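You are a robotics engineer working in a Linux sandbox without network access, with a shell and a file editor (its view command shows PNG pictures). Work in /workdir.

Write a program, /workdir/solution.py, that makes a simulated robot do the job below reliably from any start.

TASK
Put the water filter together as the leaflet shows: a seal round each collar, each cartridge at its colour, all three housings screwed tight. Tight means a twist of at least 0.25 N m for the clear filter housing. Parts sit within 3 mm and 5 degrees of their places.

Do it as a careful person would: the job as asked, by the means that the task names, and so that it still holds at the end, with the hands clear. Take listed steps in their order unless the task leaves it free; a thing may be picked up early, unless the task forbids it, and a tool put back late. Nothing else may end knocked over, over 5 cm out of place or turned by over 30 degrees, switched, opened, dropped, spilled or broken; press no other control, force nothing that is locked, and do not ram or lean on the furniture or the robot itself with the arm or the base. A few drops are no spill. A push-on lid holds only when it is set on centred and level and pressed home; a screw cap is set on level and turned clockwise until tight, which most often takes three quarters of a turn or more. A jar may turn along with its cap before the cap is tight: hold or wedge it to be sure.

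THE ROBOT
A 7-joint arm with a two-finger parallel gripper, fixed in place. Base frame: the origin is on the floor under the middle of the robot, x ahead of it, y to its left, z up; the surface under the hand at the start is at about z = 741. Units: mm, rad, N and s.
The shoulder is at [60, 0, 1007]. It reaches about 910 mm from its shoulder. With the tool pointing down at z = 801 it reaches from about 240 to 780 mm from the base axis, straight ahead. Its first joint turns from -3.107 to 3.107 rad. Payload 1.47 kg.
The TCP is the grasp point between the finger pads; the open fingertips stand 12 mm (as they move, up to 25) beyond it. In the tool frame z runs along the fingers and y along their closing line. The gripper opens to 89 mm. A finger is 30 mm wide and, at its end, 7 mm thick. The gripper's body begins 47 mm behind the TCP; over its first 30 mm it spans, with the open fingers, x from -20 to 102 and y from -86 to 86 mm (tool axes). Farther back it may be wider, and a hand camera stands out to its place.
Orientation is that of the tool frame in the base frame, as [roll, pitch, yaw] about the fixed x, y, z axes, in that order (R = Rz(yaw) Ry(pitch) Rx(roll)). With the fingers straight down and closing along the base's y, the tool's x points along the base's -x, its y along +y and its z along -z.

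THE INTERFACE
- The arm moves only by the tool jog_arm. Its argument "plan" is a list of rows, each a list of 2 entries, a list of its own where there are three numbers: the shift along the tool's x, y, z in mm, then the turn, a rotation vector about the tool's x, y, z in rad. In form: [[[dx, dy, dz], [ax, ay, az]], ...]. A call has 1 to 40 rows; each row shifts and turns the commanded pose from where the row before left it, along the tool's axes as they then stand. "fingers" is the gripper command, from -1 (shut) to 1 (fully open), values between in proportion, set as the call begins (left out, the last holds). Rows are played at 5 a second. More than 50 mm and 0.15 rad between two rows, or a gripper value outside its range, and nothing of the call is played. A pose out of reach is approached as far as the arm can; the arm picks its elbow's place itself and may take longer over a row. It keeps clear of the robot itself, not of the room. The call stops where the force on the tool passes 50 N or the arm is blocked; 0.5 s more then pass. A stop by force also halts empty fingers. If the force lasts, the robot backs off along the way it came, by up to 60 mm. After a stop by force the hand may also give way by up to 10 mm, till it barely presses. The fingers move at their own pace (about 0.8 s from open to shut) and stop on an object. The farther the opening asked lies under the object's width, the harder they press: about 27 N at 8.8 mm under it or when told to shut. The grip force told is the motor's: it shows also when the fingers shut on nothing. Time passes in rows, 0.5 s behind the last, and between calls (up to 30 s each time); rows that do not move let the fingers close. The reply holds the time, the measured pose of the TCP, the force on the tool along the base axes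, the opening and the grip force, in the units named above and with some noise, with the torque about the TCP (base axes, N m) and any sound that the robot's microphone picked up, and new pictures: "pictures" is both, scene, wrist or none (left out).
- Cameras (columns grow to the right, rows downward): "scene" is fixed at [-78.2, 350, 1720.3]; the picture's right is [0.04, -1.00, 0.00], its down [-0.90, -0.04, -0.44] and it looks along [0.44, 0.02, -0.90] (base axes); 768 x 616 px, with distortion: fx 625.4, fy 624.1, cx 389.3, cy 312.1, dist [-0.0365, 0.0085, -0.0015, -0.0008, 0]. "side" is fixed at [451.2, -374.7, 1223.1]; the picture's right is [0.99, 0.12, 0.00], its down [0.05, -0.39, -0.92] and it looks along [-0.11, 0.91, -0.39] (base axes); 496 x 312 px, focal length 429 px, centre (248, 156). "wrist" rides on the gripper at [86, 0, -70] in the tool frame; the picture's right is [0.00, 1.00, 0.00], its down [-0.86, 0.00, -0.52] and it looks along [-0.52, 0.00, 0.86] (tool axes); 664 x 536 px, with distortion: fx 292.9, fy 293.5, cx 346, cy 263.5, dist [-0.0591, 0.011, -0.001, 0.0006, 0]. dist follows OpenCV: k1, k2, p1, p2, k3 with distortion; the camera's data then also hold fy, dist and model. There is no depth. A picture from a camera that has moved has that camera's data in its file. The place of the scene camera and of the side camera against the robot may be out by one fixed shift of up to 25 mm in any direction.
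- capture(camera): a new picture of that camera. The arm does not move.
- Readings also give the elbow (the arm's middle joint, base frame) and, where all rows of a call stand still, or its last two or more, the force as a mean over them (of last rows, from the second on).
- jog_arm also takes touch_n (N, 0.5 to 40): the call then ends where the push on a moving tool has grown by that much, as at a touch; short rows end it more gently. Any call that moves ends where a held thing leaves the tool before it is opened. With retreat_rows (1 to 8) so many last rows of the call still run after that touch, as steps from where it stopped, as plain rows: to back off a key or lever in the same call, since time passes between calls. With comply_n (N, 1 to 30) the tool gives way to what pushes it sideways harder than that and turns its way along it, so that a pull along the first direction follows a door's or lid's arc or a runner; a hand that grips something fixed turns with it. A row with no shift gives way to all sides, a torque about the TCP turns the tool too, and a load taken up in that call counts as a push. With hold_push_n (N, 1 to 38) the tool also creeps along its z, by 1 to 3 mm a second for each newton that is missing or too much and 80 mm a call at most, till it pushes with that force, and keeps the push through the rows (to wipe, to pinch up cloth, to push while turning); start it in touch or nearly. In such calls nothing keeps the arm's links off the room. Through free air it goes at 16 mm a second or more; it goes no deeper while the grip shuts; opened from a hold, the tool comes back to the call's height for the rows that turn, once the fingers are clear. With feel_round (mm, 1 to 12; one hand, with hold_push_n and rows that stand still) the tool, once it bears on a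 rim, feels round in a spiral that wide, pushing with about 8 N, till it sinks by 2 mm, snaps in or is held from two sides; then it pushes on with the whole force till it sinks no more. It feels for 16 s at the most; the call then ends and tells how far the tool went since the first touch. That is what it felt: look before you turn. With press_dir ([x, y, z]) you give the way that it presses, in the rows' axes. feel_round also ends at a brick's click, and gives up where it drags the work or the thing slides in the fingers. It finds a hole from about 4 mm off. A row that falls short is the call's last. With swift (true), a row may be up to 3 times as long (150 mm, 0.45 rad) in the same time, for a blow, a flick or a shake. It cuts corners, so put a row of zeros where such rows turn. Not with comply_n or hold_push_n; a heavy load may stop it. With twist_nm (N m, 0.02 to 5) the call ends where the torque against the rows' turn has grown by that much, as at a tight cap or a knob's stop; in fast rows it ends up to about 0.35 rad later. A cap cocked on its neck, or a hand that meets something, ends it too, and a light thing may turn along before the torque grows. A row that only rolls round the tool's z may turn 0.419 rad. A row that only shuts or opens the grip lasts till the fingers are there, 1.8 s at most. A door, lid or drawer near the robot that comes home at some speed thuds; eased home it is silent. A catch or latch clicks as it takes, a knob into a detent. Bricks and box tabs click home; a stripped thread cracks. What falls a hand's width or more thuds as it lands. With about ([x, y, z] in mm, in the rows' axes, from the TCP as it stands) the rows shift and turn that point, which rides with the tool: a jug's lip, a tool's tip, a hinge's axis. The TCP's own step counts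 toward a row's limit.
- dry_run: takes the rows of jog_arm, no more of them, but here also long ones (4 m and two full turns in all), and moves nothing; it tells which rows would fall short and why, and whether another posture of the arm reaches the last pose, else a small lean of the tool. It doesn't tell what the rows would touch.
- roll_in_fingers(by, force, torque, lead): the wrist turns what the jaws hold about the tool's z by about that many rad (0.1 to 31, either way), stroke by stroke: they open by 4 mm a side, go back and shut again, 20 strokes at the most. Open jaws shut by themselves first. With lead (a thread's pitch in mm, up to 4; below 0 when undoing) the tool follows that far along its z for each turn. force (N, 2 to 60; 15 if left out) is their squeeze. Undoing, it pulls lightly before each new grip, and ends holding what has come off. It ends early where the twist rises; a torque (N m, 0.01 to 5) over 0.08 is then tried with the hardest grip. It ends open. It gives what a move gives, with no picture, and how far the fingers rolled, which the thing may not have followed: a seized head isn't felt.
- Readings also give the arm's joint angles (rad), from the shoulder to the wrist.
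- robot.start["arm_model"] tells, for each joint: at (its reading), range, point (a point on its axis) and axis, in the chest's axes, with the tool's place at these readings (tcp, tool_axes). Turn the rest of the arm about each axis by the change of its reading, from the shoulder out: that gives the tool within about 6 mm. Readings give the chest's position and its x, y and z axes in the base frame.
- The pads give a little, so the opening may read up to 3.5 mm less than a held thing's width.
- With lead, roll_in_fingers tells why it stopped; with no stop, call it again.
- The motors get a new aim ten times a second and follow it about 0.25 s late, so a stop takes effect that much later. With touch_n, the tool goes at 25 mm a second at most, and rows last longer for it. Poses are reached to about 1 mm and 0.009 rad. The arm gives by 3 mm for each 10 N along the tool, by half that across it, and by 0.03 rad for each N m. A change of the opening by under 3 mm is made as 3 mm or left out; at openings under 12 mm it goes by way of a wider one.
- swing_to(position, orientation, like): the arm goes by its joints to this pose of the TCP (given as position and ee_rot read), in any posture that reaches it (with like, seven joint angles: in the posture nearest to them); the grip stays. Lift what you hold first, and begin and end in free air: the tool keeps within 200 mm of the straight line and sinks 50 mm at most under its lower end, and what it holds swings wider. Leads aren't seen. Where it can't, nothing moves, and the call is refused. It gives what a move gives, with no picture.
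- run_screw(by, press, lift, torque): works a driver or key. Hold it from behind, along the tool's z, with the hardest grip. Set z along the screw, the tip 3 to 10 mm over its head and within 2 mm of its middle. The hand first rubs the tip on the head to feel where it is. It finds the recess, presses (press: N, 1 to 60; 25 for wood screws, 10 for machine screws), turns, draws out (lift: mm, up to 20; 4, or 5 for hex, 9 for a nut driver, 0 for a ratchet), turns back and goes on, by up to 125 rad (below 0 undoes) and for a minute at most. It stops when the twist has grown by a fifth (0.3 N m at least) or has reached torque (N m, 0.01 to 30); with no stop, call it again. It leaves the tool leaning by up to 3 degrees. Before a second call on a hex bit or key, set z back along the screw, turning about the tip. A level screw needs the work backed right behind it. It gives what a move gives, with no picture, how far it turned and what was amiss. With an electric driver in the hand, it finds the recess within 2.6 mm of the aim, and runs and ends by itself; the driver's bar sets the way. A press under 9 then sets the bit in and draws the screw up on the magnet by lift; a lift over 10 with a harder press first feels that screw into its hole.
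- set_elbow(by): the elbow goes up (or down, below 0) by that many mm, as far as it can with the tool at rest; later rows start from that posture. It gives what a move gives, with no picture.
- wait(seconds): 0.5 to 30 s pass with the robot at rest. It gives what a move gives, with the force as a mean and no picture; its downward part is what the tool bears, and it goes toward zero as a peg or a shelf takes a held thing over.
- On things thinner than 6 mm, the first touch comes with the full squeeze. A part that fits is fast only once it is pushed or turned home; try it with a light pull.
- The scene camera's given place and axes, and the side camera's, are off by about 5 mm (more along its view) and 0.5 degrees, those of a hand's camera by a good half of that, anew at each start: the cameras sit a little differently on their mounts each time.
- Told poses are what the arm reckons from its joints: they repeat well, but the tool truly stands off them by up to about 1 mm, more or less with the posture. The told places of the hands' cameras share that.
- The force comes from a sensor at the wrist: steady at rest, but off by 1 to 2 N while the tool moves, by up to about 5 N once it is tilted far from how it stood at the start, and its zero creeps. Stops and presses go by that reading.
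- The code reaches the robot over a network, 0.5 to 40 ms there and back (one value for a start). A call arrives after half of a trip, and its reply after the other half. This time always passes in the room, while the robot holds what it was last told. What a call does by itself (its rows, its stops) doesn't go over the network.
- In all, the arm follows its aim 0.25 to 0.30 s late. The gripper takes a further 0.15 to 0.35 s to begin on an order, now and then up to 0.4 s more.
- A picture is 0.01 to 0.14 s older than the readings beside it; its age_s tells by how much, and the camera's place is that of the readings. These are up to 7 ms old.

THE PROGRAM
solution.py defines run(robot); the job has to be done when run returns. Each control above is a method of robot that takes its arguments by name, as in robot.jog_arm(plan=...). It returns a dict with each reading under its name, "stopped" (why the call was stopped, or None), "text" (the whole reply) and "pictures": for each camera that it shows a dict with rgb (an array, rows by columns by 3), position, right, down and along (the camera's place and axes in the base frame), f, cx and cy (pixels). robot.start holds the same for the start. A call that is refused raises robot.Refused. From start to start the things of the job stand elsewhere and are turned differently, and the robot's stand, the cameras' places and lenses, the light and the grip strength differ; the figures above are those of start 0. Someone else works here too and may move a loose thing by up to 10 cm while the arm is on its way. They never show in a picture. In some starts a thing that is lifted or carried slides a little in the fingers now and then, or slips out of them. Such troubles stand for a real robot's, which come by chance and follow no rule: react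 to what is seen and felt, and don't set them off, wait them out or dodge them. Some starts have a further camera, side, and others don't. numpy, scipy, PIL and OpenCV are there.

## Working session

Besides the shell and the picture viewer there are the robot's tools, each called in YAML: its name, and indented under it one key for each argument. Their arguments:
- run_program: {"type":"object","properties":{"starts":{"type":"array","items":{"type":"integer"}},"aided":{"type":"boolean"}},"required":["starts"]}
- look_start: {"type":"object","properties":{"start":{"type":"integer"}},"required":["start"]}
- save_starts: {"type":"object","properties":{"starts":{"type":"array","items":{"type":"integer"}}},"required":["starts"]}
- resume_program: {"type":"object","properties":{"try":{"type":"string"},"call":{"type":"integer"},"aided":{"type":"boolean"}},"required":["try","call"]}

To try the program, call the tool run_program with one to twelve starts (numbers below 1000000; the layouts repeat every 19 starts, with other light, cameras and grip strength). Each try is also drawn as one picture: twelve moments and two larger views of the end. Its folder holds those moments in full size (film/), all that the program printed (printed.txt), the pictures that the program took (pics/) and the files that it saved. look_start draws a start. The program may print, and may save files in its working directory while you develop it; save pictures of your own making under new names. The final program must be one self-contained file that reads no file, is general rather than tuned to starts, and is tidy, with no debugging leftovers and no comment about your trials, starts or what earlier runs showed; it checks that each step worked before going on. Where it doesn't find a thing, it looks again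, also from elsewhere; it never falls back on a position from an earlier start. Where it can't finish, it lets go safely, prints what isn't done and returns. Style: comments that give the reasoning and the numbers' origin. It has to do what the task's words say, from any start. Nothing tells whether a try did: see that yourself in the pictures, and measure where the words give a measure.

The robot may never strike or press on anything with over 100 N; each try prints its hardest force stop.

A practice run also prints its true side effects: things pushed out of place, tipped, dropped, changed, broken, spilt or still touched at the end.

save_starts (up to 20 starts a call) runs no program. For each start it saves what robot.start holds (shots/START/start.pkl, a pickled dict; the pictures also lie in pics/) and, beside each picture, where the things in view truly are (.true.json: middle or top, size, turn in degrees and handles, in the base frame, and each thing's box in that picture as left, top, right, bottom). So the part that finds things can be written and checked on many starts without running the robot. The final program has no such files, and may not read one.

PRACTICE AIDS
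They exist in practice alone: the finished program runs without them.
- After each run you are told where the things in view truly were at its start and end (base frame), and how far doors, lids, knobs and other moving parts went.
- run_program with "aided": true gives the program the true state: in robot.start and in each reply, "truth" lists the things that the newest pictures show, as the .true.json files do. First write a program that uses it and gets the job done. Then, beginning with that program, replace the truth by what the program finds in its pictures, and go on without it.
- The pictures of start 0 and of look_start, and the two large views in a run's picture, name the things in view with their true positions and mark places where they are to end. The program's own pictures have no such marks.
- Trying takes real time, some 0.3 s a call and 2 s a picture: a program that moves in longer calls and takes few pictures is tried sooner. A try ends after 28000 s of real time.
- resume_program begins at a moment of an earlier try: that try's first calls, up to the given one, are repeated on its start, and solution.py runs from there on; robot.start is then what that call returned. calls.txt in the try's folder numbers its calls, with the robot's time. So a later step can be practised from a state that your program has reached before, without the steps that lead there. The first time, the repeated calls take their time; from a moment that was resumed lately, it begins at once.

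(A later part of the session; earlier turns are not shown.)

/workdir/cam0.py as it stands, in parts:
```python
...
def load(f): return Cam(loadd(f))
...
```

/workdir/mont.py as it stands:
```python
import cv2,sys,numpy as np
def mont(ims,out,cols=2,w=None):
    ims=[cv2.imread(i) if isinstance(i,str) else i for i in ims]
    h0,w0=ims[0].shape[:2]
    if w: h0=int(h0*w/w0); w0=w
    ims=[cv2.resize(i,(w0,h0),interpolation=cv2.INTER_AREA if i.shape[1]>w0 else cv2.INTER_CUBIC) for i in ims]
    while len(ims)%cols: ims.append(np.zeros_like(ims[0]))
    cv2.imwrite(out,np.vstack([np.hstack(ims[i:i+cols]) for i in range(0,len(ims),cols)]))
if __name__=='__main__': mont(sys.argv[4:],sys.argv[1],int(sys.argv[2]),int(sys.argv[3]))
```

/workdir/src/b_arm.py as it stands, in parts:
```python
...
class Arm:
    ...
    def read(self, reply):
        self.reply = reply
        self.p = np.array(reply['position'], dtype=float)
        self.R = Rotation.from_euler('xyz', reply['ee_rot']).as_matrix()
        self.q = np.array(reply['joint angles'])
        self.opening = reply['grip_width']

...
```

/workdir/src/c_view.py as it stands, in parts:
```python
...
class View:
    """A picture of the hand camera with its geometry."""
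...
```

run_program:
  starts: [3,13,6]
  aided: true

```text
start 3: the program ran to its end; ended at 456 s after 277 calls; force stops 0; side effects: none; picture: runs/016_start3/film.png
truly, at the start (base frame, mm): water filter base middle [582.0, 339.0, 802.0], turned -42.0 degrees; red seal ring middle [398.0, 312.0, 753.0], turned -41.0 degrees; white filter cartridge middle [728.0, 98.0, 794.0], turned -151.0 degrees; red seal ring middle [462.0, 256.0, 753.0], turned -41.0 degrees; black filter cartridge middle [647.0, 85.0, 794.0], turned -148.0 degrees; red seal ring middle [526.0, 200.0, 753.0], turned -41.0 degrees; orange filter cartridge middle [820.0, 161.0, 794.0], turned -93.0 degrees; clear filter housing middle [331.0, 431.0, 768.0], turned 42.0 degrees; clear filter housing middle [342.0, 564.0, 768.0], turned 150.0 degrees; clear filter housing middle [453.0, 663.0, 768.0], turned -18.0 degrees; seal rest middle [462.0, 256.0, 745.0], turned -41.0 degrees
truly, at the end (base frame, mm): water filter base middle [582.0, 339.0, 802.0], turned -42.0 degrees; red seal ring middle [502.0, 411.0, 779.0], turned -120.0 degrees; white filter cartridge middle [500.0, 410.0, 832.0], turned -32.0 degrees; red seal ring middle [565.0, 353.0, 779.0], turned -141.0 degrees; black filter cartridge middle [564.0, 354.0, 832.0], turned -118.0 degrees; red seal ring middle [628.0, 296.0, 779.0], turned -154.0 degrees; orange filter cartridge middle [629.0, 298.0, 832.0], turned -173.0 degrees; clear filter housing middle [280.0, 438.0, 768.0], turned -31.0 degrees; clear filter housing middle [342.0, 564.0, 768.0], turned 150.0 degrees; clear filter housing middle [453.0, 663.0, 768.0], turned -18.0 degrees; seal rest middle [462.0, 256.0, 745.0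], turned -41.0 degrees
[-0.2  0.4  1.2]
[45] in hand black filter cartridge [ 0.5 -0.   0.2] 0 base [ 1.  -0.6  1.2]
[45] cartridge foot [ 0.1 -0.1  1.1]
[51] in hand orange filter cartridge [-0.5 -0.7 -4.7] 0 base [ 1.  -0.6  1.2]
[51] cartridge foot [0.3 0.3 1. ]
[56] TROUBLE 0 housing moved
[59] TROUBLE 0 housing the hand met something on its way to the housing part
[62] TROUBLE 0 housing the hand met something on its way to the housing part
[65] TROUBLE 1 housing the hand met something on its way to the housing part
[68] TROUBLE 1 housing the hand met something on its way to the housing part
[71] TROUBLE 1 housing the hand met something on its way to the housing part
[74] TROUBLE 2 housing the hand met something on its way to the housing part
[77] TROUBLE 2 housing the hand met something on its way to the housing part
[80] TROUBLE 2 housing the hand met something on its way to the housing part
[80] cpu 7

start 13: the program ran to its end; ended at 678 s after 370 calls; force stops 0; side effects: none; picture: runs/016_start13/film.png
truly, at the start (base frame, mm): water filter base middle [575.0, 322.0, 812.0], turned -44.0 degrees; red seal ring middle [378.0, 334.0, 763.0], turned -51.0 degrees; white filter cartridge middle [583.0, 107.0, 804.0], turned 119.0 degrees; red seal ring middle [431.0, 268.0, 763.0], turned -51.0 degrees; black filter cartridge middle [684.0, 91.0, 804.0], turned 151.0 degrees; red seal ring middle [484.0, 201.0, 763.0], turned -51.0 degrees; orange filter cartridge middle [681.0, 355.0, 804.0], turned -140.0 degrees; clear filter housing middle [228.0, 395.0, 778.0], turned 167.0 degrees; clear filter housing middle [323.0, 500.0, 778.0], turned -37.0 degrees; clear filter housing middle [512.0, 690.0, 778.0], turned 19.0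 degrees; seal rest middle [431.0, 268.0, 755.0], turned -51.0 degrees
truly, at the end (base frame, mm): water filter base middle [575.0, 322.0, 812.0], turned -44.0 degrees; red seal ring middle [559.0, 339.0, 789.0], turned -40.0 degrees; white filter cartridge middle [499.0, 398.0, 842.0], turned 50.0 degrees; red seal ring middle [497.0, 397.0, 789.0], turned 123.0 degrees; black filter cartridge middle [558.0, 337.0, 842.0], turned -170.0 degrees; red seal ring middle [619.0, 278.0, 789.0], turned 65.0 degrees; orange filter cartridge middle [621.0, 279.0, 842.0], turned 140.0 degrees; clear filter housing middle [498.0, 397.0, 861.0], turned 100.0 degrees; clear filter housing middle [559.0, 338.0, 861.0], turned 22.0 degrees; clear filter housing middle [332.0, 486.0, 778.0], turned 109.0 degrees; clear sweets lid middle [194.0, 637.0, 790.0], turned -44.0 degrees; seal rest middle [431.0, 268.0, 755.0], turned -51.0 degrees
1049 [0.15, 0.21, 0.04] 34.6 None
[58] stroke 37 43.78640854181049 [-0.02, 0.17, 0.35] 35.0 stopped in row 14: the torque grew by the amount asked; the commanded pose is now the measured one
[67] in hand clear filter housing [ 0.1 -0.3  0.1] 1 base [ 0.1 -0.6  0.8]
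[67] housing foot [-0.2 -0.1  0.8]
[67] stroke 33 47.98640854181053 [-0.31, -0.08, 0.05] 34.6 None
[67] stroke 37 45.78640854181049 [-0.31, -0.08, 0.03] 34.6 None
[67] stroke 30 43.28640854181049 [-0.39, -0.13, 0.04] 35.0 None
[67] stroke 37 42.48640854181053 [-0.23, 0.05, 0.15] 35.0 stopped in row 15: the torque grew by the amount asked; the commanded pose is now the measured one
[75] TROUBLE 2 housing the hand met something on its way to the housing part
[78] TROUBLE 2 housing the hand met something on its way to the housing part
[81] TROUBLE 2 housing the fingers shut to 0.0 mm on the housing part, not to 58.0
[81] cpu 11

start 6: the program ran to its end; ended at 469 s after 296 calls; force stops 0; side effects: none; picture: runs/016_start6/film.png
truly, at the start (base frame, mm): water filter base middle [563.0, 410.0, 797.0], turned 147.0 degrees; red seal ring middle [354.0, 352.0, 748.0], turned -34.0 degrees; white filter cartridge middle [557.0, 151.0, 789.0], turned -42.0 degrees; red seal ring middle [424.0, 304.0, 748.0], turned -34.0 degrees; black filter cartridge middle [648.0, 51.0, 789.0], turned -15.0 degrees; red seal ring middle [494.0, 256.0, 748.0], turned -34.0 degrees; orange filter cartridge middle [747.0, 216.0, 789.0], turned 96.0 degrees; clear filter housing middle [252.0, 409.0, 763.0], turned -122.0 degrees; clear filter housing middle [291.0, 548.0, 763.0], turned -20.0 degrees; clear filter housing middle [387.0, 681.0, 763.0], turned 30.0 degrees; seal rest middle [424.0, 304.0, 740.0], turned -34.0 degrees; clear sweets lid middle [132.0, 698.0, 775.0], turned -41.0 degrees
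truly, at the end (base frame, mm): water filter base middle [563.0, 410.0, 797.0], turned 147.0 degrees; red seal ring middle [652.0, 351.0, 774.0], turned 115.0 degrees; white filter cartridge middle [652.0, 352.0, 827.0], turned -12.0 degrees; red seal ring middle [581.0, 398.0, 774.0], turned 26.0 degrees; black filter cartridge middle [582.0, 399.0, 827.0], turned 126.0 degrees; red seal ring middle [511.0, 444.0, 774.0], turned 8.0 degrees; orange filter cartridge middle [510.0, 445.0, 827.0], turned 55.0 degrees; clear filter housing middle [248.0, 413.0, 763.0], turned 148.0 degrees; clear filter housing middle [291.0, 548.0, 763.0], turned -20.0 degrees; clear filter housing middle [387.0, 681.0, 763.0], turned 30.0 degrees; seal rest middle [424.0, 304.0, 740.0], turned -34.0 degrees
idge [-0.6 -0.4 -0.1] 0 base [ 0.6 -0.9  0.8]
[43] cartridge foot [0.8 0.2 1.2]
[49] in hand orange filter cartridge [-0.2 -0.4 -0.1] 0 base [ 0.6 -0.9  0.8]
[49] cartridge foot [ 0.6 -0.1  0.5]
[57] TROUBLE 0 housing the hand met something on its way to the housing part
[60] TROUBLE 0 housing the hand met something on its way to the housing part
[63] TROUBLE 0 housing the hand met something on its way to the housing part
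[66] TROUBLE 1 housing the hand met something on its way to the housing part
[69] TROUBLE 1 housing the hand met something on its way to the housing part
[72] TROUBLE 1 housing the hand met something on its way to the housing part
[75] TROUBLE 2 housing the hand met something on its way to the housing part
[78] TROUBLE 2 housing the hand met something on its way to the housing part
[81] TROUBLE 2 housing the hand met something on its way to the housing part
[81] cpu 7
```

```bash
cd /workdir; tail -n 80 runs/01[678]*/printed.txt | cut -c1-130 | grep -v "^ *$"
```

```text
==> runs/016_start13/printed.txt <==
[19] in hand red seal ring [1.2 0.4 0.6] 0 base [ 0.1 -0.6  0.8]
[25] in hand red seal ring [-0.2 -0.1  0.9] 0 base [ 0.1 -0.6  0.8]
[31] in hand red seal ring [0.5 0.6 0.6] 0 base [ 0.1 -0.6  0.8]
[37] in hand white filter cartridge [0.6 0.9 0.7] 0 base [ 0.1 -0.6  0.8]
[37] cartridge foot [ 0.5 -0.2  0.9]
[43] in hand black filter cartridge [-0.4 -0.6  0.7] 0 base [ 0.1 -0.6  0.8]
[43] cartridge foot [-0.2  0.   0.8]
[49] in hand orange filter cartridge [0.9 0.3 0.8] 0 base [ 0.1 -0.6  0.8]
[49] cartridge foot [ 0.6 -0.5  0.8]
[58] in hand clear filter housing [ 0.4 -0.2 -0.5] 0 base [ 0.1 -0.6  0.8]
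[58] housing foot [-0.5 -0.6  0.8]
[58] stroke 34 48.28640854181049 [-0.06, 0.0, 0.04] 35.0 None
[58] stroke 37 45.88640854181051 [-0.09, 0.05, 0.05] 35.0 None
[58] stroke 30 43.78640854181049 [0.15, 0.21, 0.04] 34.6 None
[58] stroke 37 43.78640854181049 [-0.02, 0.17, 0.35] 35.0 stopped in row 14: the torque grew by the amount asked; the commanded po
[67] in hand clear filter housing [ 0.1 -0.3  0.1] 1 base [ 0.1 -0.6  0.8]
[67] housing foot [-0.2 -0.1  0.8]
[67] stroke 33 47.98640854181053 [-0.31, -0.08, 0.05] 34.6 None
[67] stroke 37 45.78640854181049 [-0.31, -0.08, 0.03] 34.6 None
[67] stroke 30 43.28640854181049 [-0.39, -0.13, 0.04] 35.0 None
[67] stroke 37 42.48640854181053 [-0.23, 0.05, 0.15] 35.0 stopped in row 15: the torque grew by the amount asked; the commanded po
[75] TROUBLE 2 housing the hand met something on its way to the housing part
[78] TROUBLE 2 housing the hand met something on its way to the housing part
[81] TROUBLE 2 housing the fingers shut to 0.0 mm on the housing part, not to 58.0
[81] cpu 11
==> runs/016_start3/printed.txt <==
[21] in hand red seal ring [-0.3 -0.9 -0.3] 1 base [ 1.  -0.6  1.2]
[27] in hand red seal ring [-0.   0.1 -0.8] 0 base [ 1.  -0.6  1.2]
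[33] in hand red seal ring [-1.   0.3 -1. ] 1 base [ 1.  -0.6  1.2]
[39] in hand white filter cartridge [-0.  -0.7 -0. ] 0 base [ 1.  -0.6  1.2]
[39] cartridge foot [-0.2  0.4  1.2]
[45] in hand black filter cartridge [ 0.5 -0.   0.2] 0 base [ 1.  -0.6  1.2]
[45] cartridge foot [ 0.1 -0.1  1.1]
[51] in hand orange filter cartridge [-0.5 -0.7 -4.7] 0 base [ 1.  -0.6  1.2]
[51] cartridge foot [0.3 0.3 1. ]
[56] TROUBLE 0 housing moved
[59] TROUBLE 0 housing the hand met something on its way to the housing part
[62] TROUBLE 0 housing the hand met something on its way to the housing part
[65] TROUBLE 1 housing the hand met something on its way to the housing part
[68] TROUBLE 1 housing the hand met something on its way to the housing part
[71] TROUBLE 1 housing the hand met something on its way to the housing part
[74] TROUBLE 2 housing the hand met something on its way to the housing part
[77] TROUBLE 2 housing the hand met something on its way to the housing part
[80] TROUBLE 2 housing the hand met something on its way to the housing part
[80] cpu 7
==> runs/016_start6/printed.txt <==
[19] in hand red seal ring [ 0.4 -0.   0.3] 0 base [ 0.6 -0.9  0.8]
[25] in hand red seal ring [0.7 0.  0. ] 1 base [ 0.6 -0.9  0.8]
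[31] in hand red seal ring [-0.4 -0.4  0.3] 0 base [ 0.6 -0.9  0.8]
[37] in hand white filter cartridge [-1.3 -0.8 -0.1] 0 base [ 0.6 -0.9  0.8]
[37] cartridge foot [1.  0.6 0.8]
[43] in hand black filter cartridge [-0.6 -0.4 -0.1] 0 base [ 0.6 -0.9  0.8]
[43] cartridge foot [0.8 0.2 1.2]
[49] in hand orange filter cartridge [-0.2 -0.4 -0.1] 0 base [ 0.6 -0.9  0.8]
[49] cartridge foot [ 0.6 -0.1  0.5]
[57] TROUBLE 0 housing the hand met something on its way to the housing part
[60] TROUBLE 0 housing the hand met something on its way to the housing part
[63] TROUBLE 0 housing the hand met something on its way to the housing part
[66] TROUBLE 1 housing the hand met something on its way to the housing part
[69] TROUBLE 1 housing the hand met something on its way to the housing part
[72] TROUBLE 1 housing the hand met something on its way to the housing part
[75] TROUBLE 2 housing the hand met something on its way to the housing part
[78] TROUBLE 2 housing the hand met something on its way to the housing part
[81] TROUBLE 2 housing the hand met something on its way to the housing part
[81] cpu 7
```

```bash
cd /workdir && cat > dev.py <<'E'
import pickle,glob,cv2,numpy as np,os,sys,time
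np.set_printoptions(precision=2,suppress=True,linewidth=200)
for f in sorted(glob.glob('/workdir/src/[a-e]_*.py')): exec(compile(open(f).read(),f,'exec'))
from mont import mont
def log(run): return pickle.load(open(f'/workdir/runs/{run}/log.pkl','rb'))
def view(L,n,mount=None):
    e=L[n];p=dict(e['pic']);p['rgb']=cv2.imdecode(p['rgb'],1)
    v=View(p,L[-1]['mount'] if mount is None else mount);v.truth=e['truth'];v.e=e;v.n=n;return v
def bgr(v):
    im=np.ascontiguousarray(cv2.imdecode(v.e['pic']['rgb'],1)[...,::-1]);cv2.putText(im,str(v.n),(5,22),0,.8,(0,255,255),2);return im
if __name__=='__main__':
    ims=[]
    for a in sys.argv[3:]:
        if 'start' in a: L=log(a)
        else: ims.append(bgr(view(L,int(a))))
    mont(ims,'v/a.png',int(sys.argv[1]),int(sys.argv[2]))
E
python3 dev.py 3 664 016_start6 0 1 2 3 9 11 13 15 56
```

```text
(no output)
```

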